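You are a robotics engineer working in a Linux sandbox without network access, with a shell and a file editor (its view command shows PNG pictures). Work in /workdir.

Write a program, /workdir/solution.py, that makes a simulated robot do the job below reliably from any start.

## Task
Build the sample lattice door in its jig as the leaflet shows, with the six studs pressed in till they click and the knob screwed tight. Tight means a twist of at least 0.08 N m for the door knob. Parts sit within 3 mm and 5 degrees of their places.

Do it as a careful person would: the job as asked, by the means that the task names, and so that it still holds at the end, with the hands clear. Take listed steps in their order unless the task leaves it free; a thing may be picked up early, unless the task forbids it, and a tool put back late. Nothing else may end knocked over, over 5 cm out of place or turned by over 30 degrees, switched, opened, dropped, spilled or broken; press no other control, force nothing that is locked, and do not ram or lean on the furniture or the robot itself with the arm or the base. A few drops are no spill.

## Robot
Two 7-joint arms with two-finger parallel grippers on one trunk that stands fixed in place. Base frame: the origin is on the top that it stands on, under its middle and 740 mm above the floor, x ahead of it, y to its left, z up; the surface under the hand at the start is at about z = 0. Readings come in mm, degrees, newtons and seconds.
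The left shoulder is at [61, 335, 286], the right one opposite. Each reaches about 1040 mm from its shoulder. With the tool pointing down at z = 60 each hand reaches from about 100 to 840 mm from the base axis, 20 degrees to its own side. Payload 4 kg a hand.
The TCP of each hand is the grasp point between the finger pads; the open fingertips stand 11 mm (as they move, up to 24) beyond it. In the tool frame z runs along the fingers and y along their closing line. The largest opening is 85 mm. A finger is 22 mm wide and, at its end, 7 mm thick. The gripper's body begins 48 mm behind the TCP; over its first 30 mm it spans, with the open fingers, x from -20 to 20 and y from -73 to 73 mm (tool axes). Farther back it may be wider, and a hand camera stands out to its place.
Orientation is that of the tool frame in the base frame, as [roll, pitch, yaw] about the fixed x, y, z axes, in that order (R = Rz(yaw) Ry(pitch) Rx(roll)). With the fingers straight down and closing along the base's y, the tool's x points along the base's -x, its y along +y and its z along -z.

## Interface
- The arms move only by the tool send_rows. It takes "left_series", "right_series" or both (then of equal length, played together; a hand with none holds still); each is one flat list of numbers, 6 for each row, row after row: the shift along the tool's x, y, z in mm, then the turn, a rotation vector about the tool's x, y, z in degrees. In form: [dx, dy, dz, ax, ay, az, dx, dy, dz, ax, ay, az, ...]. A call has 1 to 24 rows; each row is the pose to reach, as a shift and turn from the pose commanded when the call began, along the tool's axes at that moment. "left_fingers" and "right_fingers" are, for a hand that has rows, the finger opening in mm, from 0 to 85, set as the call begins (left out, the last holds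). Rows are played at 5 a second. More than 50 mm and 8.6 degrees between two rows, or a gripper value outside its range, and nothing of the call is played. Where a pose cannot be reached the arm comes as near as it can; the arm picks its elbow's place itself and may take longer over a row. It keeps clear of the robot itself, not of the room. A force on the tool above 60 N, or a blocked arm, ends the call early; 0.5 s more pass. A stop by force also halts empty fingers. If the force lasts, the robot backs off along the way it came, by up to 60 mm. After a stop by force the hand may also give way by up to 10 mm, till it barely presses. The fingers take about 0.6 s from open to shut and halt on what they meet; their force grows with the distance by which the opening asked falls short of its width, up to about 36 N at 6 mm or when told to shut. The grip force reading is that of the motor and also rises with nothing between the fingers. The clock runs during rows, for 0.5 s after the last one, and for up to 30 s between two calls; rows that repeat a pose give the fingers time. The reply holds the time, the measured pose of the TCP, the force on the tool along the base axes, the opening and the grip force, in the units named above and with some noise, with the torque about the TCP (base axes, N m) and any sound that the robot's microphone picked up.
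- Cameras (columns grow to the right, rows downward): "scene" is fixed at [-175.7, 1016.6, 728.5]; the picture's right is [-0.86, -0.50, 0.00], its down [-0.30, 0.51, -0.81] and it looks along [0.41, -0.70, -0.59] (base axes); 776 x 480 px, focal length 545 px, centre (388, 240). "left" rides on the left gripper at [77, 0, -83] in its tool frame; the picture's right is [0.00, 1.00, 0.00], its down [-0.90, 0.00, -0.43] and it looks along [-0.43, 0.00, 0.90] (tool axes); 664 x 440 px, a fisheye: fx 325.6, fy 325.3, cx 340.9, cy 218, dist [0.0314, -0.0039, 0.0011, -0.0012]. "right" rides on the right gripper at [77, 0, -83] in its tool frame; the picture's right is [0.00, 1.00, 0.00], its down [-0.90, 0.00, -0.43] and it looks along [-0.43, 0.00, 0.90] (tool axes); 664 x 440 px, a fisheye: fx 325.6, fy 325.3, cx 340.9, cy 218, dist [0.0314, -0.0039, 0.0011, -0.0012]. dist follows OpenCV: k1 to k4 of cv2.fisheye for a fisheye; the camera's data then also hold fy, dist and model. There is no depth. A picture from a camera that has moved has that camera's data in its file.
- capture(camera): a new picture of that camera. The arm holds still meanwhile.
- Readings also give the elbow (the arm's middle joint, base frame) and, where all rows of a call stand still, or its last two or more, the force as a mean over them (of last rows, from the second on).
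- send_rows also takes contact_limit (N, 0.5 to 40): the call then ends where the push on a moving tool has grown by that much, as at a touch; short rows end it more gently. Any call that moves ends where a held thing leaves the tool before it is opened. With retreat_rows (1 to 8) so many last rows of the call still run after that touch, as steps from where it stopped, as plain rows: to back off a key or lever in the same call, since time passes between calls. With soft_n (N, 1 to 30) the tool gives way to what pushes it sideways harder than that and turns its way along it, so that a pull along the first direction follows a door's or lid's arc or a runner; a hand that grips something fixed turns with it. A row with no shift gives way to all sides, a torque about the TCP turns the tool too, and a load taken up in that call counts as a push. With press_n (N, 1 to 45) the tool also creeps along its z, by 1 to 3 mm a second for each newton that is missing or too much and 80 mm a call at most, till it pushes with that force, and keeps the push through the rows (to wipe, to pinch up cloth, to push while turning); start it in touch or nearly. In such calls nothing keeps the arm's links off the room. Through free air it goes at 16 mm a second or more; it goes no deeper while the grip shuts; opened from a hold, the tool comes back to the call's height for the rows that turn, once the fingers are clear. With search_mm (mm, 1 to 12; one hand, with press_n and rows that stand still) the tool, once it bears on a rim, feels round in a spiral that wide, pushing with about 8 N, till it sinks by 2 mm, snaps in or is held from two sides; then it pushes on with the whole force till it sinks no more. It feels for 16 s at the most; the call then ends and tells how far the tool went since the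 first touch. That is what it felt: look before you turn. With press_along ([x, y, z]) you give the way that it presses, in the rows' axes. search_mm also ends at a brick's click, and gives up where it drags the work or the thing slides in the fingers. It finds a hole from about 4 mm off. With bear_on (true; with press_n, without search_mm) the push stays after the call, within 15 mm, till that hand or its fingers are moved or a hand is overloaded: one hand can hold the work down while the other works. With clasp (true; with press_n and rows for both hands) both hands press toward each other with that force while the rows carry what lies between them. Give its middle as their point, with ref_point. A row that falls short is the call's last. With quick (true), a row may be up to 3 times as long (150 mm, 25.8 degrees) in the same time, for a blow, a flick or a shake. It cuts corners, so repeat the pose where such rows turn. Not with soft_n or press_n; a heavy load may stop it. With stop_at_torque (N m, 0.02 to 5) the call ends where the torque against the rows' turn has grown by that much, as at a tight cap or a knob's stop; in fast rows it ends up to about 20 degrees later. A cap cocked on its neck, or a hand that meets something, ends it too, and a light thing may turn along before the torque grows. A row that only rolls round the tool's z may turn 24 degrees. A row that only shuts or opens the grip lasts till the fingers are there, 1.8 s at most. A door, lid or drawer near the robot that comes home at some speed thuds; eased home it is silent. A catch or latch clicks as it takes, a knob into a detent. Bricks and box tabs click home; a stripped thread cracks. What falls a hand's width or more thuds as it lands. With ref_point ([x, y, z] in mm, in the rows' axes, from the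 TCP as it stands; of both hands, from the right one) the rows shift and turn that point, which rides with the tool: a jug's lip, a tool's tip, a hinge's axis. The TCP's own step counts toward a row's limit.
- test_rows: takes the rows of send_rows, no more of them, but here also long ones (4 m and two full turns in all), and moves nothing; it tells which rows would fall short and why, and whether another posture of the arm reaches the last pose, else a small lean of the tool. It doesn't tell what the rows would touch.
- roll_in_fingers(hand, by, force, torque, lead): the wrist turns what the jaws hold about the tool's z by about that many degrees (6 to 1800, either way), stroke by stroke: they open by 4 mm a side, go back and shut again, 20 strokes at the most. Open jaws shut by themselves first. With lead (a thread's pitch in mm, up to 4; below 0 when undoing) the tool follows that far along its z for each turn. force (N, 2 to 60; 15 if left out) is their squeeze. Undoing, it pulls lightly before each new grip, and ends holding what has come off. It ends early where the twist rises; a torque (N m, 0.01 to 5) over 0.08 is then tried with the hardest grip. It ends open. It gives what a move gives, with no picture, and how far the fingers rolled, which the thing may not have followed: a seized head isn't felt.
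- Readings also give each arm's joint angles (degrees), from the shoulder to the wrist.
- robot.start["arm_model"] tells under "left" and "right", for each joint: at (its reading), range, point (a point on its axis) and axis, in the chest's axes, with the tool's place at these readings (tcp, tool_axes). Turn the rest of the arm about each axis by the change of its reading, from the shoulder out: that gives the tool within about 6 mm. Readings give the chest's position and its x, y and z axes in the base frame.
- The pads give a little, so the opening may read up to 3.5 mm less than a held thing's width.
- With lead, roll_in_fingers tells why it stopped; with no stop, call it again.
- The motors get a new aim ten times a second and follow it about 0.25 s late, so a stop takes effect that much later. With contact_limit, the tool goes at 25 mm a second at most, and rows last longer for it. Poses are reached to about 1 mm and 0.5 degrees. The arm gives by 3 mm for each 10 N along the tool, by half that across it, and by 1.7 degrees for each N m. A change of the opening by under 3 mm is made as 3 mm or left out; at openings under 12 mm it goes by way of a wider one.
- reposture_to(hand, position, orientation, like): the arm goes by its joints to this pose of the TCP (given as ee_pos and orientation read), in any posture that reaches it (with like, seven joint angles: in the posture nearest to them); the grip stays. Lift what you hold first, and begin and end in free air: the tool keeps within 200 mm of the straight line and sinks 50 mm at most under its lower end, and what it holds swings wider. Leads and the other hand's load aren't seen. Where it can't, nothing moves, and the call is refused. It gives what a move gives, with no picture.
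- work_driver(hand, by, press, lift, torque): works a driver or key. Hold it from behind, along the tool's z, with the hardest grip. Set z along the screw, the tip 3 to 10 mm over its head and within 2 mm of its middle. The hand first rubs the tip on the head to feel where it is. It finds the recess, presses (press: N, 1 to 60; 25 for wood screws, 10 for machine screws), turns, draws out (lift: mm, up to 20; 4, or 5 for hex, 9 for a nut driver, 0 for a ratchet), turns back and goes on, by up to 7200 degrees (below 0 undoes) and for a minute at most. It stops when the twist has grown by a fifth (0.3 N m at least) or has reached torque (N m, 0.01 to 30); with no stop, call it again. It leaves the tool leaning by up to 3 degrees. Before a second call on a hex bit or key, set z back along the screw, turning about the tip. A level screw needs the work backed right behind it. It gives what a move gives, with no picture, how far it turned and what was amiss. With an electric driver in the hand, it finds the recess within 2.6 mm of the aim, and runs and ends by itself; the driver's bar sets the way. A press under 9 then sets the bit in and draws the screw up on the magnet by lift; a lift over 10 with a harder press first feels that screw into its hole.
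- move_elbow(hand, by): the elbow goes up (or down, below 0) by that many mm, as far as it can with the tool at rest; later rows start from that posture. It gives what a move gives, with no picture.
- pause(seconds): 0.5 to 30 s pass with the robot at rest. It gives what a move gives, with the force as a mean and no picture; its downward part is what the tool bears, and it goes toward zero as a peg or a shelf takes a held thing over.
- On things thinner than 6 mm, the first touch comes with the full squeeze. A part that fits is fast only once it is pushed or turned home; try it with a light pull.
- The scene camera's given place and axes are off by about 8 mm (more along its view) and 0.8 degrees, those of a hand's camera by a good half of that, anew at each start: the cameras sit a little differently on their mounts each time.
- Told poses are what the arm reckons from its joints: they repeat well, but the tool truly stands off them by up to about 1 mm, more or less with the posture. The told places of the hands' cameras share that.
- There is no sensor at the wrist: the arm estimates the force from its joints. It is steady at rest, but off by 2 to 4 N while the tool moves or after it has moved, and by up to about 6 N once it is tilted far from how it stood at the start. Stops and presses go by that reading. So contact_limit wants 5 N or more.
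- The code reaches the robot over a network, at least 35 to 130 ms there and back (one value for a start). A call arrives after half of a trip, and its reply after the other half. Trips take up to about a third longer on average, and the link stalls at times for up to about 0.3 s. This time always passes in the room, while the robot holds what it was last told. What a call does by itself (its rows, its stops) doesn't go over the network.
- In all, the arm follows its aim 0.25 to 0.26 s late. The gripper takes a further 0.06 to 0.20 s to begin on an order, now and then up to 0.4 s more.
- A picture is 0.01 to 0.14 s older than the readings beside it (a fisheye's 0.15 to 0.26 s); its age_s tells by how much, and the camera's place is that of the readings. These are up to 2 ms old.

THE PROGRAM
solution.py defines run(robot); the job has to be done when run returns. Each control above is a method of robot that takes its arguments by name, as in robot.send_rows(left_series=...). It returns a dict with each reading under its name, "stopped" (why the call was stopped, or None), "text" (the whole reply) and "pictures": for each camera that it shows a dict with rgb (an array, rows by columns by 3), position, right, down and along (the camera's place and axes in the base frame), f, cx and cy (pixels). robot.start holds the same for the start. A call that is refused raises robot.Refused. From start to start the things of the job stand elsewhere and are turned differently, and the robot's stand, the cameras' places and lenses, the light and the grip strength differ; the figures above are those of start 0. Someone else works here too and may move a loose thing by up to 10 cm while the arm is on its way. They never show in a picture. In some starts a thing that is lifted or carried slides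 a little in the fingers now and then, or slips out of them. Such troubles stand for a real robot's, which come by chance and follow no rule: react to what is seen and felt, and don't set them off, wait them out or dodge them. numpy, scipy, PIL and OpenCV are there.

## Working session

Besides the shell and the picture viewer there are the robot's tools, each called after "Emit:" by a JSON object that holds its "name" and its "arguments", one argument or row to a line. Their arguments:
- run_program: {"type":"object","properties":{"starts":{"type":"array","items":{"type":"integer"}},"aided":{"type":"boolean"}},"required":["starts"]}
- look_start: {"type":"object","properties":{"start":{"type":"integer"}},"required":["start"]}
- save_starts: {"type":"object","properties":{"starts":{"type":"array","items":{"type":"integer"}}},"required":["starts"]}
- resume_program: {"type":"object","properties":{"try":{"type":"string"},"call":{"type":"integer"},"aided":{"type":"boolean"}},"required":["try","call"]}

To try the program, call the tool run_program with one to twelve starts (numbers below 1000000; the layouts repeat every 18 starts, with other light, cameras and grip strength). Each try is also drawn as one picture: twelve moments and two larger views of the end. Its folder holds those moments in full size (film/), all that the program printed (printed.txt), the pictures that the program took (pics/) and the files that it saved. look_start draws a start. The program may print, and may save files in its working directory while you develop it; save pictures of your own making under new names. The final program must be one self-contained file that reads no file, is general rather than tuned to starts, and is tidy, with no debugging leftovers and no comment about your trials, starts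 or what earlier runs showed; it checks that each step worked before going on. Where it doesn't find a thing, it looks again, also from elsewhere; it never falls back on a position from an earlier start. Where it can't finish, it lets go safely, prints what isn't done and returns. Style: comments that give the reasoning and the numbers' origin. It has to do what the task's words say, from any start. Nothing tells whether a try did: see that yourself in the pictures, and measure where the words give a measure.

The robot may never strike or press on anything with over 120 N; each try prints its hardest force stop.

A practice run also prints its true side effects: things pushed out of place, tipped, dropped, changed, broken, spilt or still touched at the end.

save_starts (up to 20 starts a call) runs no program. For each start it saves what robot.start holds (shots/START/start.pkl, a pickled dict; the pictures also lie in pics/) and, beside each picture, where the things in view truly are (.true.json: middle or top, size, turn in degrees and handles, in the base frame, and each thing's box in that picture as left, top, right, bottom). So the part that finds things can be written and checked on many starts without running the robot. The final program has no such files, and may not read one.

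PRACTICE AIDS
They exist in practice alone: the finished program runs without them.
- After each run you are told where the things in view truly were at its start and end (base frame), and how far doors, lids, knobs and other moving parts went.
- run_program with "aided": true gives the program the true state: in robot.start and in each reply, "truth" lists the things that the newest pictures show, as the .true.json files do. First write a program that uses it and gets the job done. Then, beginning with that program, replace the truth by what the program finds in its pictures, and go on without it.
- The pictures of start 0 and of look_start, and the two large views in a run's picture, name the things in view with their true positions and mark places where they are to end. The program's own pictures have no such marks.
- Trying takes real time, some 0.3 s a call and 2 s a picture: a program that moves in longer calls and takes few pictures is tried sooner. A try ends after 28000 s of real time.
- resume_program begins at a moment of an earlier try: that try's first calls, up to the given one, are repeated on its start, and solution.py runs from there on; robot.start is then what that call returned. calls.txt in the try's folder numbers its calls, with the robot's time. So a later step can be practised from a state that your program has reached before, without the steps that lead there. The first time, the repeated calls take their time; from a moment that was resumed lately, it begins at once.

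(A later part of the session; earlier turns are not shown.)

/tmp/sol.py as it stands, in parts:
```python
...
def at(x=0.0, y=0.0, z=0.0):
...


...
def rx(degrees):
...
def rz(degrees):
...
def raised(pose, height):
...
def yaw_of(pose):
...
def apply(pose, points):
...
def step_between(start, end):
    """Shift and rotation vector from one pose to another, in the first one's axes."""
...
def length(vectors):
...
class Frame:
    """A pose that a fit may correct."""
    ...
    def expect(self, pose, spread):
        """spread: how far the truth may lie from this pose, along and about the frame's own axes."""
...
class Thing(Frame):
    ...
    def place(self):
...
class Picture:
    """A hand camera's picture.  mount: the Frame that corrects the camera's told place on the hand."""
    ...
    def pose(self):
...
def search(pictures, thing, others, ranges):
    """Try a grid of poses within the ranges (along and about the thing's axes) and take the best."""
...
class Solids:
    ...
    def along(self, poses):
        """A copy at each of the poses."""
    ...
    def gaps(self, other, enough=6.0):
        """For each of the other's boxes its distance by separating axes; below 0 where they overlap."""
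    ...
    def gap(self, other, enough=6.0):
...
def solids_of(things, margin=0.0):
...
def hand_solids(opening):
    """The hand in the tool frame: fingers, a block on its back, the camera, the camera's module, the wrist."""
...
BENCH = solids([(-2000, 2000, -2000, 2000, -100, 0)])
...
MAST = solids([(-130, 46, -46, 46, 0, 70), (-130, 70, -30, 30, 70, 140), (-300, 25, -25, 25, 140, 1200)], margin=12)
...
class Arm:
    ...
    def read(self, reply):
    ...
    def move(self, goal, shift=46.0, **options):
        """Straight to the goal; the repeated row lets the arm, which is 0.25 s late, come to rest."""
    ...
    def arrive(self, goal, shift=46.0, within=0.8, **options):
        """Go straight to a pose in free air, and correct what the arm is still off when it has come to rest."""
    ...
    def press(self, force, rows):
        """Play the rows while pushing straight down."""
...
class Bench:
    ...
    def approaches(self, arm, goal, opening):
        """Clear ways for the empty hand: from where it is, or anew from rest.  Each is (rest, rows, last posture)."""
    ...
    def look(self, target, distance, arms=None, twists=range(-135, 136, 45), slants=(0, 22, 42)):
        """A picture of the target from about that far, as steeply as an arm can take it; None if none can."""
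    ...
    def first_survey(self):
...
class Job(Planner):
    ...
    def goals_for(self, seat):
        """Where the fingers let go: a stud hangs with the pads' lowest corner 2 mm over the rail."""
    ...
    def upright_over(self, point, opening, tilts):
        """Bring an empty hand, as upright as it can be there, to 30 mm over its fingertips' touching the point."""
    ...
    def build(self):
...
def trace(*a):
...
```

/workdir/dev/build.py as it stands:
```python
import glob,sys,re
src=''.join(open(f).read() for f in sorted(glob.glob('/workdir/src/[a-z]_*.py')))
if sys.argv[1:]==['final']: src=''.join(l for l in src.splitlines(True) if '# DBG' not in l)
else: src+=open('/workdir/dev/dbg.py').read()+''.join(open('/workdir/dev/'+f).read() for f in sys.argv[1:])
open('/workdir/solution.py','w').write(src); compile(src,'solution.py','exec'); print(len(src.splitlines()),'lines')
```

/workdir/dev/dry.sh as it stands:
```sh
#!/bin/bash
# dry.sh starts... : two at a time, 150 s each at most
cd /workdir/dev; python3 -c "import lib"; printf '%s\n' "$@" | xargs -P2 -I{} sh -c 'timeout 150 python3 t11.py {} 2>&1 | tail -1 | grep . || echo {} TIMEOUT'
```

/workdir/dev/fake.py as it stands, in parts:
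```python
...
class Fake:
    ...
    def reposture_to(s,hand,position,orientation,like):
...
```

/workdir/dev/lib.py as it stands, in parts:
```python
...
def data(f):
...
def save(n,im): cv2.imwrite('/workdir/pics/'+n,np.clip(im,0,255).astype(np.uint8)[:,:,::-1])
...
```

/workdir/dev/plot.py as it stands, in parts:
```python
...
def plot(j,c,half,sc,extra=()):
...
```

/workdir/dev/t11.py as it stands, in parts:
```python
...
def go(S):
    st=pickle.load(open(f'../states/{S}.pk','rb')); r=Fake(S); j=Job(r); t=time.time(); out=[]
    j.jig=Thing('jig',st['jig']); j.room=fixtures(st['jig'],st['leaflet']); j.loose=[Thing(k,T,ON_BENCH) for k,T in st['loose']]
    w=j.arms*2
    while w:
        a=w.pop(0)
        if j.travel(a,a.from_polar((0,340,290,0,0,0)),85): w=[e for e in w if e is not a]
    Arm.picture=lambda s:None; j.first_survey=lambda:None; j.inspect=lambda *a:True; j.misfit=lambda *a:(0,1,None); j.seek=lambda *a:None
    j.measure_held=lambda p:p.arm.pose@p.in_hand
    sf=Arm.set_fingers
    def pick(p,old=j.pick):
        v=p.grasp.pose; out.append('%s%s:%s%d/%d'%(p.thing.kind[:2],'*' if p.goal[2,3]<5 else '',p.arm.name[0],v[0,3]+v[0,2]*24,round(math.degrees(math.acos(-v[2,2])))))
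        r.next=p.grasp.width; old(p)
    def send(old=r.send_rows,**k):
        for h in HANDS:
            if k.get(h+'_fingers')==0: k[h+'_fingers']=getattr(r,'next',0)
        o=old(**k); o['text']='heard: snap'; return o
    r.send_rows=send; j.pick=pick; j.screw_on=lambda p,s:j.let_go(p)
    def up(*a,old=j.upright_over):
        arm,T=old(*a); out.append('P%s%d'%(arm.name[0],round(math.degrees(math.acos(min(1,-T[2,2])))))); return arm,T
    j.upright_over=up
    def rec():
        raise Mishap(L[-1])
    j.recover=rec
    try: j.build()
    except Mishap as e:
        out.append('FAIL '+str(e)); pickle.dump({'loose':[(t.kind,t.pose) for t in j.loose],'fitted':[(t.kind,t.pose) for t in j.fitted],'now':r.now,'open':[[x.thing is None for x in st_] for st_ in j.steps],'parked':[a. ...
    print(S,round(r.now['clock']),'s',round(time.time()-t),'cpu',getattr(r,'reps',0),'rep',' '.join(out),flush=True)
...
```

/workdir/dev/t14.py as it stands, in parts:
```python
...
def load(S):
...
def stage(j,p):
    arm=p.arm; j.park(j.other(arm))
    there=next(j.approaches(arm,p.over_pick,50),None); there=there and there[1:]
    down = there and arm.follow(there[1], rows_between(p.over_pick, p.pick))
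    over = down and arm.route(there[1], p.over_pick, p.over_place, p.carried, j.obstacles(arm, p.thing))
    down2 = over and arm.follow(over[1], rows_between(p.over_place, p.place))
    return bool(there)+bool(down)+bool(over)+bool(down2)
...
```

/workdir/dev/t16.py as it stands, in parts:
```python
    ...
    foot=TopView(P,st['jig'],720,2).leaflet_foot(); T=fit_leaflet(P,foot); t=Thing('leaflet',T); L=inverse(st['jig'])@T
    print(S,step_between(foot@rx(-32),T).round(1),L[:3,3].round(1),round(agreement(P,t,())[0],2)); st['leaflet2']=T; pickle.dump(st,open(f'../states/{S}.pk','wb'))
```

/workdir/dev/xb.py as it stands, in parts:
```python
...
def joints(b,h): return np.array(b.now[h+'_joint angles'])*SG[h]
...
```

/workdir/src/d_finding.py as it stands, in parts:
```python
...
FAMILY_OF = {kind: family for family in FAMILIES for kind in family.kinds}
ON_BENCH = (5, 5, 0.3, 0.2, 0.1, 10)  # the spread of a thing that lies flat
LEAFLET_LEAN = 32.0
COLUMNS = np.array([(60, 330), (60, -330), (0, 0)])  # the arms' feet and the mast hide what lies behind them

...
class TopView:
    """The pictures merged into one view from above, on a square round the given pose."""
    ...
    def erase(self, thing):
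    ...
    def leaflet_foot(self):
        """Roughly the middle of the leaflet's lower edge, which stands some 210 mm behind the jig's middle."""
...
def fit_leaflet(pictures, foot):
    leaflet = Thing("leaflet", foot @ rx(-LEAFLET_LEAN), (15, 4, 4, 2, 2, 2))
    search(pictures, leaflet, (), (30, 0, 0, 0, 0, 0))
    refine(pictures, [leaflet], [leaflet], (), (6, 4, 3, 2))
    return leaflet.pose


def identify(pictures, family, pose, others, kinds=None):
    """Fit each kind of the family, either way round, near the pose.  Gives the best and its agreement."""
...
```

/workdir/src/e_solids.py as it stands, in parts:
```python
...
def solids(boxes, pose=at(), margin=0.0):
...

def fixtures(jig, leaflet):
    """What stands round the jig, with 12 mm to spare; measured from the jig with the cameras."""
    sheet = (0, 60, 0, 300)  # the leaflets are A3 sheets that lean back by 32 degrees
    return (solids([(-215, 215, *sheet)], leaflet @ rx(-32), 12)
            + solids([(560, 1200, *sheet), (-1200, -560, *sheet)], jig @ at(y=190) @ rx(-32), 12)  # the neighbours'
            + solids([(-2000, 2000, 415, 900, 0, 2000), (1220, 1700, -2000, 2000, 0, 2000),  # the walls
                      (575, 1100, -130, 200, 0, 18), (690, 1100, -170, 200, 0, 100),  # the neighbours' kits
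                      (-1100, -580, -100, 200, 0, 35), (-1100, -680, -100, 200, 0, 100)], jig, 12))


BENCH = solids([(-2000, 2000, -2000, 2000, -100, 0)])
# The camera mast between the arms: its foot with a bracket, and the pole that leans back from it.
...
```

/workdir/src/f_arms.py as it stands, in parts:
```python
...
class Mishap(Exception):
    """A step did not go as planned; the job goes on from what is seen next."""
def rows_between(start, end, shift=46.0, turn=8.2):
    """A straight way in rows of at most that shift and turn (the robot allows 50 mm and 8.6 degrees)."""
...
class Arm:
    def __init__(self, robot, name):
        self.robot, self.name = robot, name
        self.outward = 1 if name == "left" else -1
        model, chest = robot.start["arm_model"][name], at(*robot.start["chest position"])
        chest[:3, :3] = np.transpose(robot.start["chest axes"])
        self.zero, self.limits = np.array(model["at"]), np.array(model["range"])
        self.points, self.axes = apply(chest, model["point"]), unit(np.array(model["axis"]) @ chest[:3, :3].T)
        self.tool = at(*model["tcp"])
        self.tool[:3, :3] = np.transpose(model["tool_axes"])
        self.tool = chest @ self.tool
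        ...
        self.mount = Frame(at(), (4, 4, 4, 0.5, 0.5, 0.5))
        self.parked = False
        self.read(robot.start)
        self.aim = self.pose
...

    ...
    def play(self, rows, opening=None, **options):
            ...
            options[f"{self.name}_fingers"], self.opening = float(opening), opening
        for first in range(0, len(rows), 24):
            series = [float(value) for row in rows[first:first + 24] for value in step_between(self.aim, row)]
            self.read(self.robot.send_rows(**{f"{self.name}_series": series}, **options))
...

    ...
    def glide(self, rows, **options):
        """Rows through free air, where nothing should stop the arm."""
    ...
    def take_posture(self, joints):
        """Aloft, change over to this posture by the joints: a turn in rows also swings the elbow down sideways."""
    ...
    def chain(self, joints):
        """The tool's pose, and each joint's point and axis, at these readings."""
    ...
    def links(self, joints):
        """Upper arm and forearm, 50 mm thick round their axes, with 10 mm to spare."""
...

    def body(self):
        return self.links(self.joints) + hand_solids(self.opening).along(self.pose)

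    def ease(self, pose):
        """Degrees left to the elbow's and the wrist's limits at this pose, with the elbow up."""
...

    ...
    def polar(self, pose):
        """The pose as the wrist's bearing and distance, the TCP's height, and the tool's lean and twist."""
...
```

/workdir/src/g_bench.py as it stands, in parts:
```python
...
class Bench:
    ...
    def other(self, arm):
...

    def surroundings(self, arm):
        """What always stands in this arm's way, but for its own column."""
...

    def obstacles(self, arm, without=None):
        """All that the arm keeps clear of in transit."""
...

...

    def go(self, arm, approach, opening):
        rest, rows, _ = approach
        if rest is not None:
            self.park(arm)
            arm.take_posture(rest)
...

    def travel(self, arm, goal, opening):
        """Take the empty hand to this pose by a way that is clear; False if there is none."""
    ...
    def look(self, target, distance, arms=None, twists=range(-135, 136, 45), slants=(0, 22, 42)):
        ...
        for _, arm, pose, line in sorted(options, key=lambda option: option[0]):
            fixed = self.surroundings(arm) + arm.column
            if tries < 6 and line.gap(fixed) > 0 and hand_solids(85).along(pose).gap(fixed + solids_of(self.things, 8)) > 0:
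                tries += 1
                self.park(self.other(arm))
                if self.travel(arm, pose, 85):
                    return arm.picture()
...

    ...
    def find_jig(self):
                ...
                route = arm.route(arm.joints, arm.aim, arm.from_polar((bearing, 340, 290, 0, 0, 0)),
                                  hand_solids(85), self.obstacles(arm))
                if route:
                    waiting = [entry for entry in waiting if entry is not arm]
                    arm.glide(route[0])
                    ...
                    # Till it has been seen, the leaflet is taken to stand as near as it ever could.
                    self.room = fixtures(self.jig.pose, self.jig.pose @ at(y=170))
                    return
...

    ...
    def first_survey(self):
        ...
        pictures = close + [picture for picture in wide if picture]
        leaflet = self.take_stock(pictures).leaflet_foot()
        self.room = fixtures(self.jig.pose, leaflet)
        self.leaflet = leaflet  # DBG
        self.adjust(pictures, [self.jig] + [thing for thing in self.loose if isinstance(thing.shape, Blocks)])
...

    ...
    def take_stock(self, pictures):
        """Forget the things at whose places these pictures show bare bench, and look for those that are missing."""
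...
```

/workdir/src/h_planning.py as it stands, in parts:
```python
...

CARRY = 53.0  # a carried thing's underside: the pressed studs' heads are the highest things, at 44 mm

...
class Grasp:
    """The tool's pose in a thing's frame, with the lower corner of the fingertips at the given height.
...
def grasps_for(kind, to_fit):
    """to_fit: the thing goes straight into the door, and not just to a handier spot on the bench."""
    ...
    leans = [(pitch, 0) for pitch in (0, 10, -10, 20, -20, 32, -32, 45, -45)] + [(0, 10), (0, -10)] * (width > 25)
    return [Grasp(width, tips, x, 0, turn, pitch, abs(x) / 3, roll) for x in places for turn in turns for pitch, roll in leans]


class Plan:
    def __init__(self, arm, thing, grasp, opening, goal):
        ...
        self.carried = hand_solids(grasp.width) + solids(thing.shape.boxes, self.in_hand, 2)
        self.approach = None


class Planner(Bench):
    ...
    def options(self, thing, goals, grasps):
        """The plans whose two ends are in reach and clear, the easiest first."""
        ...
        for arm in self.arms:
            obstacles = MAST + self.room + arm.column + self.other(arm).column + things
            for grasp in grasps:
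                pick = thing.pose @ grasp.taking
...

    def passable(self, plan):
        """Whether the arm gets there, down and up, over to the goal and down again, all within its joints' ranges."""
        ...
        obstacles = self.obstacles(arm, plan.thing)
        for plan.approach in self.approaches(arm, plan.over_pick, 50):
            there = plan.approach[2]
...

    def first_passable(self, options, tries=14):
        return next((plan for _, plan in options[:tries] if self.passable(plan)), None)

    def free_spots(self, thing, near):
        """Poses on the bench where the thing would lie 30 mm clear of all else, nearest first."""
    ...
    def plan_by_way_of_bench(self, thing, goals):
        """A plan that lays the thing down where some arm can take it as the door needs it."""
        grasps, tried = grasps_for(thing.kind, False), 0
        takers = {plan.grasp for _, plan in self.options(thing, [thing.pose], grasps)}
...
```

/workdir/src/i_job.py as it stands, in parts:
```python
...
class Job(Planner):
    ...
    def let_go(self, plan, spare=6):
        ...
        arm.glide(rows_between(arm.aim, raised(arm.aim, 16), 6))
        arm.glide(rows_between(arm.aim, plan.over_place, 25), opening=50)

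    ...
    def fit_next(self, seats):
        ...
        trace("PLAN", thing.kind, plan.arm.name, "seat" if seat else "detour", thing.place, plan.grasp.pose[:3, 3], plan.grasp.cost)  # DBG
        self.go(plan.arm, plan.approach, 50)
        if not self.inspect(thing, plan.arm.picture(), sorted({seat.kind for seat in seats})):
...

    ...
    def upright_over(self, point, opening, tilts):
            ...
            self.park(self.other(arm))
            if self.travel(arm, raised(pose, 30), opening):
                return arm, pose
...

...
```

```bash
cd /workdir; python3 - <<'E'
s=open('src/d_finding.py').read()
s=s.replace('''    leaflet = Thing("leaflet", foot @ rx(-LEAFLET_LEAN), (15, 4, 4, 2, 2, 2))
    search(pictures, leaflet, (), (30, 0, 0, 0, 0, 0))''','''    leaflet = Thing("leaflet", foot @ LEAFLET_ON_STAND, (15, 4, 3, 0.2, 0.6, 1))
    search(pictures, leaflet, (), (24, 4, 0, 0, 0, 0))''').replace("LEAFLET_LEAN = 32.0\n","LEAFLET_ON_STAND = at(z=6) @ rx(-30)\n")
open('src/d_finding.py','w').write(s)
s=open('src/e_solids.py').read()
a=s.index("def fixtures"); b=s.index("            + solids([(-2000, 2000, 415")
s=s[:a]+'''def fixtures(jig, leaflet):
    """What stands round the jig, as measured from it with the cameras, with some room to spare."""
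    sheet = (0, 60, -8, 297)
    return (solids([(-210, 210, *sheet)], leaflet, 6)
            + solids([(560, 1200, *sheet), (-1200, -560, *sheet)], jig @ at(y=190) @ LEAFLET_ON_STAND, 12)  # the neighbours'
'''+s[b:]
open('src/e_solids.py','w').write(s)
s=open('src/g_bench.py').read()
s=s.replace("self.room = fixtures(self.jig.pose, self.jig.pose @ at(y=170))","self.room = fixtures(self.jig.pose, self.jig.pose @ at(y=170) @ LEAFLET_ON_STAND)")
s=s.replace("leaflet = self.take_stock(pictures).leaflet_foot()","leaflet = fit_leaflet(pictures, self.take_stock(pictures).leaflet_foot())")
open('src/g_bench.py','w').write(s)
E
cd dev; sed -i "s/step_between(foot@rx(-32),T).round(1),L\[:3,3\].round(1),round(agreement(P,t,())\[0\],2))/round(agreement(P,t,())[0],2),end=' | ')/; s/st\['leaflet2'\]=T/st['leaflet']=T/" t16.py; python3 t16.py; echo; ./dry.sh 5 13 16 2 3 4 6 7 9 11 12 14 17 | cut -c1-400
```

```text
0 0.9 | 1 0.88 | 10 0.87 | 13 0.89 | 15 0.88 | 16 0.87 | 17 0.87 | 5 0.87 | 8 0.85 | 11 0.87 | 12 0.87 | 14 0.88 | 2 0.87 | 3 0.87 | 4 0.86 | 5 0.86 | 6 0.72 | 7 0.86 | 9 0.86 | 
AssertionError: [ 26.5  -1.7  27.   -2.1  -4.6 -14.5]
13 696 s 26 cpu 9 rep lo:r0/0 hi:l0/0 he:l0/10 lo:l0/10 ki:l0/10 st:l5/18 st:l5/18 st:l5/18 st*:l3/0 st:l5/18 st*:l-2/20 st:l5/18 st*:l-2/20 st:l5/18 Pl0 Pl0 Pl0 Pl12 Pr0 Pr0 mu:l0/32 pa:l0/0 pa:l0/20 lo:l0/0 lo:l0/10 sh:l0/0 sh:l0/0 sh:l0/10 kn:l0/10
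16 670 s 49 cpu 5 rep hi:l0/0 lo:l-15/0 he:l0/10 lo:l0/10 ki:l0/0 st:l5/18 st*:r-2/0 st:l5/18 st*:l3/0 st:l5/18 st*:l-2/20 st:l5/18 st*:l2/20 st:l2/30 st*:l-13/20 st:l5/18 Pl0 Pl0 Pl0 Pl0 Pl0 Pl0 mu*:l-42/45 mu:l0/32 pa:l0/10 pa:r0/10 lo:r0/0 lo:r0/10 sh:r0/10 sh:r0/20 sh:r0/20 kn:r0/10
2 666 s 34 cpu 9 rep lo:r0/0 hi:l0/0 he:l0/10 lo:l0/10 ki:l0/10 st:l5/18 st:l5/18 st:l5/18 st:l2/30 st*:l-2/40 st:l2/30 st*:l3/0 st:l5/18 Pl0 Pl0 Pl0 Pl12 Pr0 Pr0 mu:l0/10 pa:l0/0 pa:l0/20 lo:l0/0 lo:l0/0 sh:l0/0 sh:l0/10 sh:l0/20 kn:l0/10
4 452 s 12 cpu 3 rep lo:r0/0 hi:r0/0 he:r0/0 ki:r0/0 lo:l0/10 st:l5/18 st:l5/18 st:l5/18 st:l5/18 st:r5/18 st*:l2/20 st:r5/18 Pr0 Pr0 Pr0 Pr0 Pr0 Pr0 mu:l0/0 pa:r0/10 FAIL MISHAP no arm can take a panel to its place
6 340 s 12 cpu 2 rep lo:r0/0 hi:l0/10 he:l0/10 ki:l0/10 lo:l0/10 st:l5/18 st:l5/18 st:l0/45 st*:l-2/0 st:l5/18 st*:l-2/20 st:l5/18 FAIL MISHAP no arm can take a stud to its place
3 595 s 39 cpu 6 rep lo:r0/0 hi:r0/0 lo:r0/0 ki:r0/0 he:r0/10 st:r2/30 st:r2/30 st:r5/18 st:l5/18 st*:l3/40 st:l2/30 st*:l-2/40 st:l5/18 Pl0 Pl0 Pl0 Pl0 Pl0 Pl0 mu:l0/0 pa:r0/20 pa:r0/20 lo:r0/0 lo:r0/0 sh:r0/0 sh:r0/10 sh:r0/20 kn:r0/10
7 651 s 31 cpu 13 rep lo:r0/0 hi:r0/20 he:r0/10 ki:l0/10 lo:l0/10 st:l5/18 st:l5/18 st:l5/18 st:l5/18 st:l2/30 st*:l12/40 st:r5/18 Pr0 Pr0 Pr0 Pr0 Pr0 Pr0 mu:l0/10 pa:l0/0 pa:r-17/10 lo:r0/0 lo:r0/0 sh:r0/0 sh:l0/0 sh:l0/0 kn:l0/0
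9 504 s 38 cpu 9 rep lo:r0/0 hi:l0/0 lo:l0/10 he:l0/20 ki:l0/20 st:l5/18 st:l5/18 st:l5/18 st*:l-7/20 st:l5/18 st*:l3/0 st:l2/30 st*:l3/0 st:l5/18 Pl0 Pl0 Pl0 Pr0 Pr0 Pr0 mu:l0/20 pa:l0/10 FAIL MISHAP no arm can take a panel to its place
12 648 s 32 cpu 11 rep hi:l0/0 lo:r0/0 ki:l0/10 he:l0/10 lo:l0/10 st:l5/18 st:l5/18 st:l5/18 st:l5/18 st:l5/18 st*:l-2/40 st:r5/18 Pl0 Pl0 Pl0 Pl12 Pr0 Pr0 mu:l0/10 pa:l0/0 pa:l0/20 lo:l0/0 lo:l0/0 sh:l0/0 sh:l0/20 sh:r0/0 kn:r0/45
14 531 s 19 cpu 9 rep hi:l-15/32 lo:l0/0 lo:l0/10 ki:l0/20 he:l0/10 st:l5/18 st:l5/18 st:r5/18 st*:r-2/20 st:l5/18 st*:r-2/20 st:r5/18 st*:l2/20 st:r5/18 Pr0 Pr0 Pr0 Pr0 Pr0 Pl0 mu:l0/0 pa:r0/10 FAIL MISHAP no arm can take a panel to its place
17 267 s 23 cpu 2 rep hi:l0/0 lo:l-15/0 he:l0/10 lo:l0/10 ki:l0/20 st:l5/18 st:l5/18 st:l5/18 st:l5/18 st:l0/45 st*:l-2/40 FAIL MISHAP the left arm finds no way to its rest
11 TIMEOUT
```

```bash
cd /workdir; python3 - <<'E'
s=open('src/h_planning.py').read()
s=s.replace('''    return [Grasp(width, tips, x, 0, turn, pitch, abs(x) / 3, roll) for x in places for turn in turns for pitch, roll in leans]
''','''    grasps = [Grasp(width, tips, x, 0, turn, pitch, abs(x) / 3, roll) for x in places for turn in turns for pitch, roll in leans]
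    if kind == "panel" and not to_fit:
        grasps += [Grasp(63.6, 8, 0, 0, turn + 90, pitch, 10, roll) for turn in turns for pitch, roll in leans]
    return grasps
''')
s=s.replace("for plan.approach in self.approaches(arm, plan.over_pick, 50):","for plan.approach in self.approaches(arm, plan.over_pick, plan.wide):")
s=s.replace("        self.approach = None\n","        self.wide, self.approach = max(50, opening), None  # the fingers open wide for a look between them\n")
open('src/h_planning.py','w').write(s)
s=open('src/i_job.py').read()
s=s.replace("plan.approach, 50)","plan.approach, plan.wide)").replace("plan.over_place, 25), opening=50)","plan.over_place, 25), opening=plan.wide)")
open('src/i_job.py','w').write(s)
s=open('src/f_arms.py').read()
s=s.replace('''        for first in range(0, len(rows), 24):
''','''        rows = [row for start, end in zip([self.aim] + rows, rows) for row in rows_between(start, end, 49.0, 8.5)]
        for first in range(0, len(rows), 24):
''')
open('src/f_arms.py','w').write(s)
E
cd dev; ./dry.sh 5 4 9 14 | cut -c1-400; python3 t14.py 6 17; timeout 100 python3 t11b.py 11 50 2>&1 | cut -c1-200 | grep "^PLAN\|^MIS\|^Try" | tail -8;  python3 -c "
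from plot import *
ims=[]
for S in (6,):
    j,_=load(S); t=[t for t in j.loose if t.kind=='stud'][0]; ims.append(plot(j,t.place,100,1.6))
save('p.png',np.hstack(ims))"
```

```text
5 352 s 10 cpu 2 rep hi:l0/0 lo:l0/0 ki:l0/0 lo:l0/0 he:l0/10 st*:l2/20 st:l5/18 st*:l2/20 st:l2/30 st*:l2/20 st:l5/18 st*:l2/20 st:l5/18 st*:l12/0 st:l2/30 FAIL MISHAP no arm can take a stud to its place
4 622 s 19 cpu 4 rep lo:r0/0 hi:r0/0 he:r0/0 ki:r0/0 lo:l0/10 st:l5/18 st:l5/18 st:l5/18 st:l5/18 st:r5/18 st*:l2/20 st:r5/18 Pr0 Pr0 Pr0 Pr0 Pr0 Pr0 mu:l0/0 pa:r0/10 pa*:r0/32 pa:r18/32 lo:r0/0 lo:r0/10 sh:r0/0 sh:r0/10 sh:r0/20 kn:r0/10
9 504 s 29 cpu 9 rep lo:r0/0 hi:l0/0 lo:l0/10 he:l0/20 ki:l0/20 st:l5/18 st:l5/18 st:l5/18 st*:l-7/20 st:l5/18 st*:l3/0 st:l2/30 st*:l3/0 st:l5/18 Pl0 Pl0 Pl0 Pr0 Pr0 Pr0 mu:l0/20 pa:l0/10 FAIL MISHAP no arm can take a panel to its place
14 729 s 26 cpu 11 rep hi:l-15/32 lo:l0/0 lo:l0/10 ki:l0/20 he:l0/10 st:l5/18 st:l5/18 st:r5/18 st*:r-2/20 st:l5/18 st*:r-2/20 st:r5/18 st*:l2/20 st:r5/18 Pr0 Pr0 Pr0 Pr0 Pr0 Pl0 mu:l0/0 pa:r0/10 pa*:r0/32 pa:r0/32 lo:r0/0 lo:r21/0 sh:r0/10 sh:r0/20 sh:l0/0 kn:l0/10
== 6 [274.4 270.5  -0.1] [array([ 13.,  67., -29., 105.,  25.,  92., 159.]), array([-70.,  18.,   0.,  97.,   0.,  65.,  19.])]
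stud [155.8 410.    0.1] -9 direct 0 [] takers 0 []
== 17 [ 324.6 -130.5   -0.2] [array([ 82.,  37.,  24., 139.,  48., -44., -22.]), array([-70.,  18.,   0.,  97.,   0.,  65.,  -6.])]
stud [ 164.6 -130.5    0. ] 176 direct 22 ['31l0', '31l0', '36l0', '47l0', '47l0', '48l0', '48l0', '48l0'] takers 131 ['4l4', '4l4', '11l4', '11l4', '13l4', '13l4', '14l4', '14l0']
PLAN stud right detour [164.1 220.6   0. ] [ 3.  -0.  26.3] 0.0
PLAN stud right detour [164.1 220.6   0. ] [ 3.  -0.  26.3] 0.0
PLAN stud right detour [164.1 220.6   0. ] [ 3.  -0.  26.3] 0.0
PLAN stud right detour [164.1 220.6   0. ] [ 3.  -0.  26.3] 0.0
PLAN stud right detour [164.1 220.6   0. ] [ 3.  -0.  26.3] 0.0
PLAN stud right detour [164.1 220.6   0. ] [ 3.  -0.  26.3] 0.0
PLAN stud right detour [164.1 220.6   0. ] [ 3.  -0.  26.3] 0.0
PLAN stud right detour [164.1 220.6   0. ] [ 3.  -0.  26.3] 0.0
```

```bash
cd /workdir; python3 - <<'E'
s=open('src/f_arms.py').read()
s=s.replace('''        self.points, self.axes = apply(chest''','''        self.limits[5, 0] = 6  # through a straight wrist the arm would flip into a posture that is hard to leave
        self.points, self.axes = apply(chest''').replace('np.array(model["range"])','np.array(model["range"], float)')
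a=s.index("    def body(self):"); b=s.index("    def ease(")
s=s[:a]+'''    def body(self, joints):
        return self.links(joints) + hand_solids(85).along([self.chain(joints)[0] @ rz(turn) for turn in range(0, 360, 60)])

'''+s[b:]
s=s.replace("        self.parked = False\n        self.read(robot.start)","        self.parked, self.rest = False, None\n        self.read(robot.start)")
open('src/f_arms.py','w').write(s)

s=open('src/g_bench.py').read()
a=s.index("    def surroundings(self"); b=s.index("    def go(self")
s=s[:a]+'''    def furnish(self, leaflet):
        """Note what stands round the jig, and give each arm a rest out to its own side, with the elbow up."""
        self.room = fixtures(self.jig.pose, leaflet)
        for arm in self.arms:
            postures = [np.array([-bearing, 18, 0, 97, 0, 65, 0], float) for bearing in (70, 45, 20, 0, -20)]
            arm.rest = max(postures, key=lambda joints: arm.body(joints).gap(self.room, 15))
        for arm in self.arms:
            # Only one arm is ever away from its rest, so that the other one is a fixture like the rest.
            arm.fixtures = MAST + self.room + self.other(arm).column + self.other(arm).body(self.other(arm).rest)

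    def obstacles(self, arm, without=None):
        """All that the arm keeps clear of in transit, but for its own column."""
        return BENCH + arm.fixtures + solids_of([thing for thing in self.things if thing is not without], 7)

    def park(self, arm):
        if not arm.parked:
            rest = np.r_[arm.rest[:6], np.clip(arm.joints[6], -110, 110)]
            route = arm.route(arm.joints, arm.aim, arm.chain(rest)[0], hand_solids(arm.opening), self.obstacles(arm))
            if not route:
                raise Mishap(f"the {arm.name} arm finds no way to its rest")
            arm.glide(route[0])
            arm.take_posture(rest)
            arm.parked = True

    def approaches(self, arm, goal, opening, from_here=True):
        """Clear ways for the empty hand: from where it is, then anew from rest.  Each is (rest, rows, last posture)."""
        hand, obstacles = hand_solids(max(arm.opening, opening)), self.obstacles(arm)
        route = from_here and arm.route(arm.joints, arm.aim, goal, hand, obstacles)
        if route:
            yield None, *route
        rest = max((np.r_[arm.rest[:6], last] for last in (-130, -65, 0, 65, 130)), key=lambda joints: math.cos(
            math.radians(arm.polar(goal)[5] - arm.polar(arm.chain(joints)[0])[5])))
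        route = arm.route(rest, arm.chain(rest)[0], goal, hand, obstacles)
        if route:
            yield rest, *route

'''+s[b:]
s=s.replace('''        rest, rows, _ = approach
''','''        rest, rows, _ = approach
        self.park(self.other(arm))
''')
s=s.replace('''            fixed = self.surroundings(arm) + arm.column
''','''            fixed = BENCH + arm.fixtures + arm.column
''').replace('''                self.park(self.other(arm))
                if self.travel(arm, pose, 85):''','''                if self.travel(arm, pose, 85):''')
s=s.replace('''                                  hand_solids(85), self.obstacles(arm))
                if route:
                    waiting''','''                                  hand_solids(85), MAST + self.other(arm).body(self.other(arm).joints))
                if route:
                    waiting''')
s=s.replace("self.room = fixtures(self.jig.pose, self.jig.pose @ at(y=170) @ LEAFLET_ON_STAND)","self.furnish(self.jig.pose @ at(y=170) @ LEAFLET_ON_STAND)")
s=s.replace("        self.room = fixtures(self.jig.pose, leaflet)\n        self.leaflet","        self.furnish(leaflet)\n        self.leaflet")
open('src/g_bench.py','w').write(s)

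s=open('src/h_planning.py').read()
s=s.replace("obstacles = MAST + self.room + arm.column + self.other(arm).column + things","obstacles = arm.fixtures + arm.column + things")
s=s.replace('''    def passable(self, plan):''','''    def passable(self, plan, from_here):''').replace('''        self.park(self.other(arm))
        obstacles''','''        obstacles''').replace("plan.over_pick, plan.wide):","plan.over_pick, plan.wide, from_here):")
s=s.replace('''    def first_passable(self, options, tries=14):
        return next((plan for _, plan in options[:tries] if self.passable(plan)), None)''','''    def first_passable(self, options, tries=12, from_here=True):
        return next((plan for _, plan in options[:tries] if self.passable(plan, from_here)), None)''')
a=s.index("        grasps, tried = grasps_for(thing.kind, False), 0")
s=s[:a]+'''        takers = [plan.grasp for _, plan in self.options(thing, [thing.pose], grasps_for(thing.kind, False))]
        takers, stops = list(dict.fromkeys(takers))[:40], []
        self.loose.remove(thing)
        try:
            for spot in itertools.islice(self.free_spots(thing, (thing.place + goals[0][:3, 3]) / 2), 600 * bool(takers)):
                onward = self.options(Thing(thing.kind, spot), goals, grasps_for(thing.kind, True)[:44])
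                there = onward and self.options(thing, [spot], takers)
                if there:
                    stops.append((there[0][0] + 2 * onward[0][0], there, onward))
                    if len(stops) == 30:
                        break
            for _, there, onward in sorted(stops, key=lambda stop: stop[0])[:10]:
                plan = self.first_passable(onward, 3, False) and self.first_passable(there, 3)
                if plan:
                    return plan
        finally:
            self.loose.append(thing)
        return None
'''
open('src/h_planning.py','w').write(s)
s=open('src/i_job.py').read()
s=s.replace('''            obstacles = MAST + self.room + arm.column + self.other(arm).column
            strain = self.strain(arm, pose, opening, obstacles, 1)''','''            strain = self.strain(arm, pose, opening, arm.fixtures + arm.column, 1)''').replace('''            self.park(self.other(arm))
            if self.travel(arm, raised(pose, 30)''','''            if self.travel(arm, raised(pose, 30)''')
open('src/i_job.py','w').write(s)
for f in ('dev/t11.py','dev/t12.py'):
    s=open(f).read()
    s=s.replace("j.room=fixtures(st['jig'],st['leaflet'])","j.furnish(st['leaflet'])")
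    a=s.index("    w=j.arms*2"); b=s.index("is not a]\n")+10
    s=s[:a]+"    for a in j.arms: r.reposture_to(a.name,0,0,a.rest); a.read(r.now); a.aim=a.pose; a.parked=True\n"+s[b:]
    open(f,'w').write(s)
s=open('dev/t14.py').read().replace("; j.park(j.other(arm))",""); open('dev/t14.py','w').write(s)
E
cd dev; ./dry.sh 17 11 9 0 1 8 10 15 | cut -c1-400
```

```text
11 605 s 41 cpu 6 rep hi:l0/0 lo:l0/10 he:l0/10 ki:l0/10 lo:l0/20 st:l5/18 st:l5/18 st:l5/18 st:l5/18 st*:r2/20 st:r5/18 st*:l-2/40 st:l5/18 Pl0 Pl0 Pl0 Pl12 Pr0 Pr0 mu:l0/10 pa:l0/0 pa:l0/20 lo:l0/0 lo:l0/0 sh:l0/10 sh:l0/0 sh:l0/0 kn:l0/10
17 569 s 53 cpu 6 rep hi:l0/0 lo:l-15/0 he:l0/10 lo:l0/10 ki:l0/20 st:l5/18 st:l5/18 st:l5/18 st:l5/18 st:l0/45 st*:r-2/40 st:r5/18 Pr0 Pr0 Pr0 Pr0 Pr0 Pl0 mu:l0/32 pa:r0/0 pa:r0/45 lo:r0/20 lo:r0/0 sh:r0/10 sh:r0/10 sh:r0/20 kn:r0/10
0 739 s 42 cpu 14 rep lo:r0/0 hi:l0/0 he:l0/10 lo:l-20/0 ki:r38/0 st:l5/18 st:l5/18 st:l5/18 st*:l-4/40 st:l5/18 st*:l12/40 st:l5/18 st*:l-2/40 st:l5/18 Pl0 Pl0 Pl0 Pr0 Pr0 Pr0 mu:l0/20 pa:l0/0 pa:r0/45 lo:r0/0 lo:r0/0 sh:r0/0 sh:r0/10 sh:l41/20 kn:l0/0
9 460 s 60 cpu 7 rep hi:l0/0 lo:l0/10 lo:l0/10 he:l0/20 ki:l0/20 st:l5/18 st:l5/18 st:l5/18 st*:l3/0 st:l5/18 st*:l3/20 st:l5/18 st*:l3/0 st:l5/18 Pl0 Pl0 Pl0 Pr0 Pr0 Pr0 mu:l0/20 pa:l0/10 FAIL MISHAP no arm can take a panel to its place
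8 606 s 44 cpu 7 rep hi:l-15/20 lo:l25/10 lo:l0/10 ki:l0/10 he:r20/0 st:r2/30 st:r2/30 st:r5/18 st:l5/18 st:l2/30 st*:l-4/20 st:l5/18 Pl0 Pl0 Pl0 Pl0 Pl0 Pl0 mu:l0/45 pa:r0/10 pa:r0/20 lo:r0/20 lo:r-20/32 sh:r0/0 sh:r0/20 sh:r0/20 kn:r0/10
1 645 s 66 cpu 7 rep hi:l0/0 lo:l65/32 ki:l0/0 he:l0/0 lo:l0/10 st:l5/18 st:l5/18 st*:l3/0 st:l5/18 st*:l-4/0 st:l5/18 st*:l3/0 st:l5/18 st*:l-2/40 st:l5/18 Pl0 Pl0 Pl0 Pl12 Pl12 Pl0 mu:l0/10 pa:l0/0 pa:l0/10 lo:l0/10 lo:l0/0 sh:l0/10 sh:l0/20 sh:r41/0 kn:r0/20
10 404 s 42 cpu 2 rep hi:l0/0 lo:l0/10 lo:l0/0 ki:l0/0 he:l0/10 st:l5/18 st:l2/30 st:l2/30 st*:l-2/20 st:l5/18 st*:l-8/20 st:l5/18 st*:l12/0 st:l5/18 Pl0 Pl0 Pl0 Pl0 Pl0 Pl12 mu:l0/0 pa:l0/10 FAIL MISHAP no arm can take a panel to its place
15 625 s 44 cpu 8 rep lo:l0/20 hi:l0/0 ki:l0/0 lo:l0/0 he:l0/10 st:l5/18 st:l2/30 st:l5/18 st:l5/18 st*:l2/20 st:l5/18 st*:l-2/40 st:l5/18 Pl0 Pl0 Pl0 Pl0 Pl12 Pr0 mu:l0/0 pa:l0/0 pa:l18/0 lo:l0/10 lo:l0/20 sh:l0/10 sh:l0/20 sh:r0/0 kn:r0/20
```

```bash
cd /workdir/dev; python3 t14.py 9 10 | cut -c1-300; cat > t13.py <<'E'
from t14 import *
for S in (9,10):
  j,seats=load(S); t=[t for t in j.loose if t.kind=='panel'][0]
  for arm in j.arms:
    th=solids_of(o for o in j.things if o is not t); out=[]
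    for g in grasps_for('panel',False):
        p=t.pose@g.taking; e=min(arm.ease(p),arm.ease(raised(p,50))); H=hand_solids(g.width+6).along([p,raised(p,25),raised(p,55)])
        if e>-3: out.append('%d/%d/%d e%d f%d c%d t%d b%d'%(g.width,yaw_of(g.pose),math.degrees(math.asin(p[2,0])),e,H.gap(arm.fixtures),H.gap(arm.column),H.gap(th),H.gap(BENCH)))
    print(S,arm.name,len(out),out[:7])
E
python3 t13.py
```

```text
== 9 [274.8 169.6  -0.4] [array([ -4.,  25., -37., 135.,  41.,  38.,  23.]), array([ -70.,   18.,    0.,   97.,    0.,   65., -110.])]
panel [ 193.2 -368.4   -0. ] 2 direct 0 [] takers 0 []
== 10 [323.5 519.8   0.2] [array([-47.,  36.,   3., 102., -11.,  50., -32.]), array([-20.,  18.,   0.,  97.,   0.,  65.,   0.])]
panel [ 94.8 163.2   0.2] -51 direct 22 ['41l2', '44l2', '44l2', '45l2', '46l2', '47l2', '48l2', '49l2'] takers 73 ['25r4', '27l4', '28l4', '30l4', '30r4', '30l4', '30r4', '30r1']
9 left 52 ['29/0/0 e12 f-6 c6 t6 b6', '29/0/10 e16 f-53 c6 t6 b6', '29/0/-9 e2 f-6 c6 t6 b6', '29/0/20 e18 f-83 c6 t6 b6', '29/0/32 e18 f-84 c6 t6 b6', '29/0/45 e14 f-66 c6 t6 b6', '29/0/0 e38 f-4 c6 t6 b6']
9 right 24 ['29/0/-19 e1 f-6 c6 t6 b6', '29/0/-31 e12 f-6 c6 t6 b6', '29/0/-44 e23 f-6 c6 t6 b6', '29/180/19 e1 f-6 c6 t6 b6', '29/180/31 e12 f-6 c6 t6 b6', '29/180/44 e23 f-6 c6 t6 b6', '29/0/-19 e4 f-5 c6 t6 b6']
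10 left 28 ['29/0/-9 e-2 f6 c6 t6 b6', '29/0/-19 e6 f6 c6 t6 b6', '29/0/-31 e17 f6 c6 t6 b6', '29/0/-44 e28 f6 c6 t6 b6', '29/180/9 e-2 f6 c6 t6 b6', '29/180/19 e6 f6 c6 t6 b6', '29/180/31 e17 f6 c6 t6 b6']
10 right 88 ['29/0/0 e24 f6 c6 t6 b6', '29/0/10 e38 f5 c6 t6 b6', '29/0/-9 e13 f6 c6 t6 b6', '29/0/20 e44 f-31 c6 t6 b6', '29/0/-19 e6 f6 c6 t6 b6', '29/0/32 e28 f-49 c6 t6 b6', '29/0/-31 e12 f6 c6 t6 b6']
```

```bash
cd /workdir/dev; cat > t13.py <<'E'
from t14 import *
j,seats=load(10); t=[t for t in j.loose if t.kind=='panel'][0]
O=j.options(t,j.goals_for(seats[0]),grasps_for(t.kind,True))
for c,p in O[:2]:
  arm=p.arm
  for ap in j.approaches(arm,p.over_pick,50):
    a,b=arm.polar(p.over_pick),arm.polar(p.over_place); ob=j.obstacles(arm,p.thing); ev=ob+arm.column; print(ap[2].round(),a,b)
    al=np.minimum(0,p.carried.along(p.over_pick).gaps(ev,1)-.5); g=p.carried.along(p.over_place).gaps(ev,1); print('end',np.flatnonzero(g<al),g[g<al], ev.poses[g<al][:,:3,3])
E
python3 t13.py; cat > t17.py <<'E'
from lib import *
acc=0;n=0
for D in sorted(glob.glob('../runs/012_*')+glob.glob('../runs/013_*')):
    S=D.split('start')[1]; st=pickle.load(open(f'../states/{S}.pk','rb'))
    fs=sorted(f for f in glob.glob(D+'/pics/*.png') if '/000' not in f); P=[Picture(data(f),Frame(st['mounts']['right' in f]),85) for f in fs]
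    v=TopView(P,st['jig'],800,2)
    for k,T in st['loose']: v.erase(Thing(k,T))
    acc=acc+(v.covered>.8)*(v.seen>.3); n=n+(v.seen>.3)
im=np.dstack([255*(1-(acc/np.maximum(n,1))**.5)]*3); im[n==0]=(200,220,255)
for x in range(-700,701,100): im[:,400+x//2,0]=255; im[400+x//2,:,0]=255; im[::4,400+x//2,1:]=0; im[400+x//2,::4,1:]=0
save('p.png',cv2.resize(im[200:640][::-1],None,fx=1.5,fy=1.5))
E
python3 t17.py
```

```text
[ 18.  65. -78. 125.  41.  73. 106.] [ -64.5  337.8   89.4   -7.3   31.2 -166.8] [ 26.1 257.5  89.4  28.7 -14.1  63.9]
end [196] [-0.2] [[252.5 675.8  38.2]]
[ 29.  44. -51. 125.  22.  57. 135.] [ -64.5  337.8   89.4   -7.3   31.2 -166.8] [ 26.1 257.5  89.4  28.7 -14.1  63.9]
end [196] [-0.2] [[252.5 675.8  38.2]]
[ 18.  55. -80. 134.  46.  61. 100.] [ -67.4  277.1   89.5   -5.6   19.2 -163.9] [  60.3  465.7   89.5   -9.9   17.4 -150.2]
end [196] [-0.2] [[252.5 675.8  38.2]]
[ 29.  34. -52. 135.  25.  45. 130.] [ -67.4  277.1   89.5   -5.6   19.2 -163.9] [  60.3  465.7   89.5   -9.9   17.4 -150.2]
end [196] [-0.2] [[252.5 675.8  38.2]]
```

View /workdir/pics/p.png

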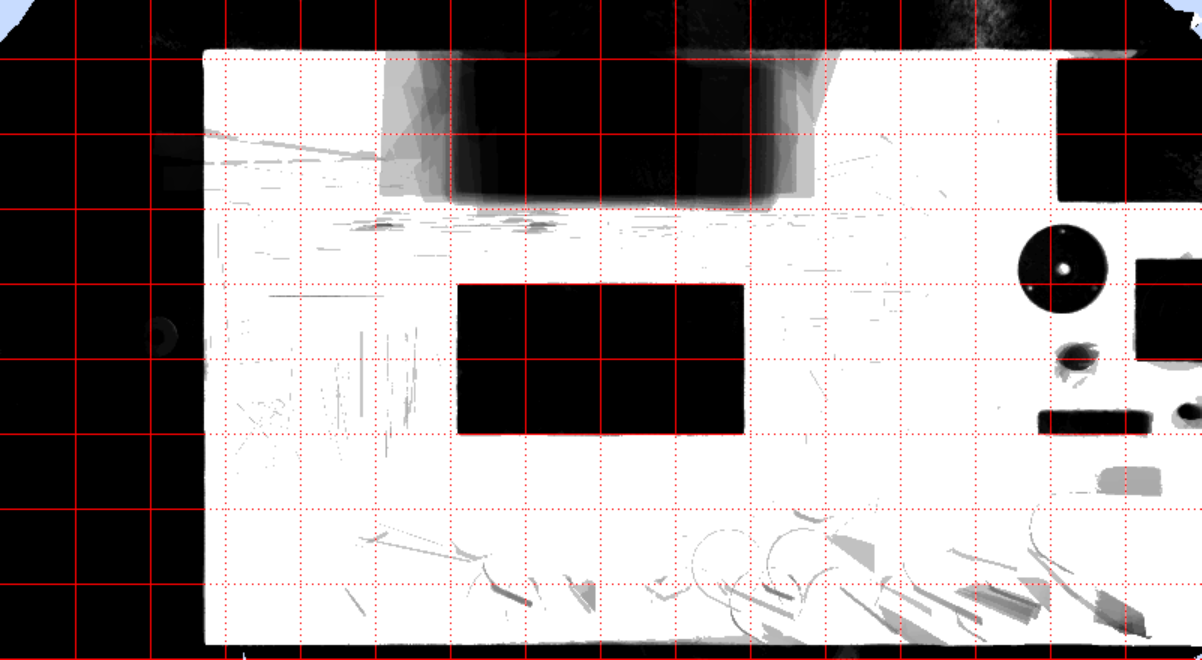

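```bash
cd /workdir; python3 - <<'E'
s=open('src/e_solids.py').read()
a=s.index("    sheet = (0, 60, -8, 297)"); b=s.index("BENCH = solids")
s=s[:a]+'''    sheet = (0, 60, -8, 297)
    walls = [(-2000, 2000, 415, 900, 0, 2000), (1220, 1700, -2000, 2000, 0, 2000)]
    neighbours = [(556, 680, 60, 180, 0, 15), (608, 665, -28, 28, 0, 45), (582, 740, -100, -68, 0, 25),
                  (690, 1100, -170, 200, 0, 100), (-1100, -580, -100, 200, 0, 35), (-1100, -680, -100, 200, 0, 100)]
    their_leaflets = [(605, 1200, *sheet), (-1200, -595, *sheet)]
    return (solids([(-210, 210, *sheet)], leaflet, 6) + solids(walls, jig, 12) + solids(neighbours, jig, 6)
            + solids(their_leaflets, jig @ at(y=205) @ LEAFLET_ON_STAND, 10))


'''+s[b:]
open('src/e_solids.py','w').write(s)
s=open('src/h_planning.py').read().replace("CARRY = 53.0","CARRY = 55.0"); open('src/h_planning.py','w').write(s)
E
cat > dev/r_x5.py <<'E'
def drag(j, thing, local, way, force, turn=0):
    before=thing.pose.copy(); arm, pose = j.upright_over(apply(thing.pose, local), 0, (0,12,-12,24,-24))
    arm.arrive(raised(pose,10),20,1.2); arm.move(raised(pose,-3),3,contact_limit=5); arm.press(force,[arm.aim]*3)
    shift=thing.pose[:3,:3]@np.array([*way,0.]); p=arm.aim[:3,3]
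    arm.press(force, rows_between(arm.aim, at(*shift)@at(*p)@rz(turn)@at(*-p)@arm.aim, 4, 5)); arm.glide(rows_between(arm.aim, raised(arm.aim,60),6))
    pic=j.look(thing.place+shift/2,190); j.take_stock([pic]); now=min((t for t in j.loose if t.kind==thing.kind),key=lambda t:length(t.place-before[:3,3]-shift/2))
    seen,q=identify([pic],FAMILY_OF[thing.kind],now.pose,[t for t in j.things if t is not now],[thing.kind]); now.expect(seen.pose,ON_BENCH)
    trace("DRAG",thing.kind,way,force,turn,step_between(before,seen.pose),q)
def run(robot):
    job = Job(robot); t=time.process_time()
    try:
        job.first_survey(); job.first_survey=lambda:None
        if abs(job.jig.place[1]-20)<10:
            get=lambda k,i=0: sorted((t for t in job.loose if t.kind==k),key=lambda t:length(t.place-(305,223,0)))[i]
            drag(job,get('stud'),(3.5,0,13.8),(-20,0),7)
            drag(job,get('stud',1),(3.5,0,13.8),(0,16),7)
            drag(job,get('stud',2),(3.5,0,13.8),(0,0),7,60)
            drag(job,get('panel',1),(0,0,17),(20,10),7)
            drag(job,get('short bar',2),(0,0,12),(0,20),7)
            drag(job,get('lock stile'),(25,0,20),(20,0),8)
            return
        job.build(); print("built",round(time.process_time()-t))
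    except Exception: trace(traceback.format_exc()); print(traceback.format_exc()[-300:])
E
cd dev; ./dry.sh 9 10 | cut -c1-400; cd ..; python3 dev/build.py r_x5.py
```

```text
10 573 s 41 cpu 4 rep hi:l0/0 lo:l0/10 lo:l0/0 ki:l0/0 he:l0/10 st:l5/18 st:l2/30 st:l2/30 st*:l-2/20 st:l5/18 st*:l-8/20 st:l5/18 st*:l12/0 st:l5/18 Pl0 Pl0 Pl0 Pl0 Pl0 Pl12 mu:l0/0 pa:l0/10 pa:l0/20 lo:l0/10 lo:l0/0 sh:l0/10 sh:l0/10 sh:l41/32 kn:l0/0
9 634 s 87 cpu 9 rep hi:l0/0 lo:l0/10 lo:l0/10 he:l0/20 ki:l0/20 st:l5/18 st:l5/18 st:l5/18 st*:l3/0 st:l5/18 st*:l3/20 st:l5/18 st*:l3/0 st:l5/18 Pl0 Pl0 Pl0 Pr0 Pr0 Pr0 mu:l0/20 pa:l0/10 pa:r18/20 lo:r0/10 lo:r0/10 sh:r0/0 sh:r0/20 sh:r0/20 kn:r0/0
1793 lines
```

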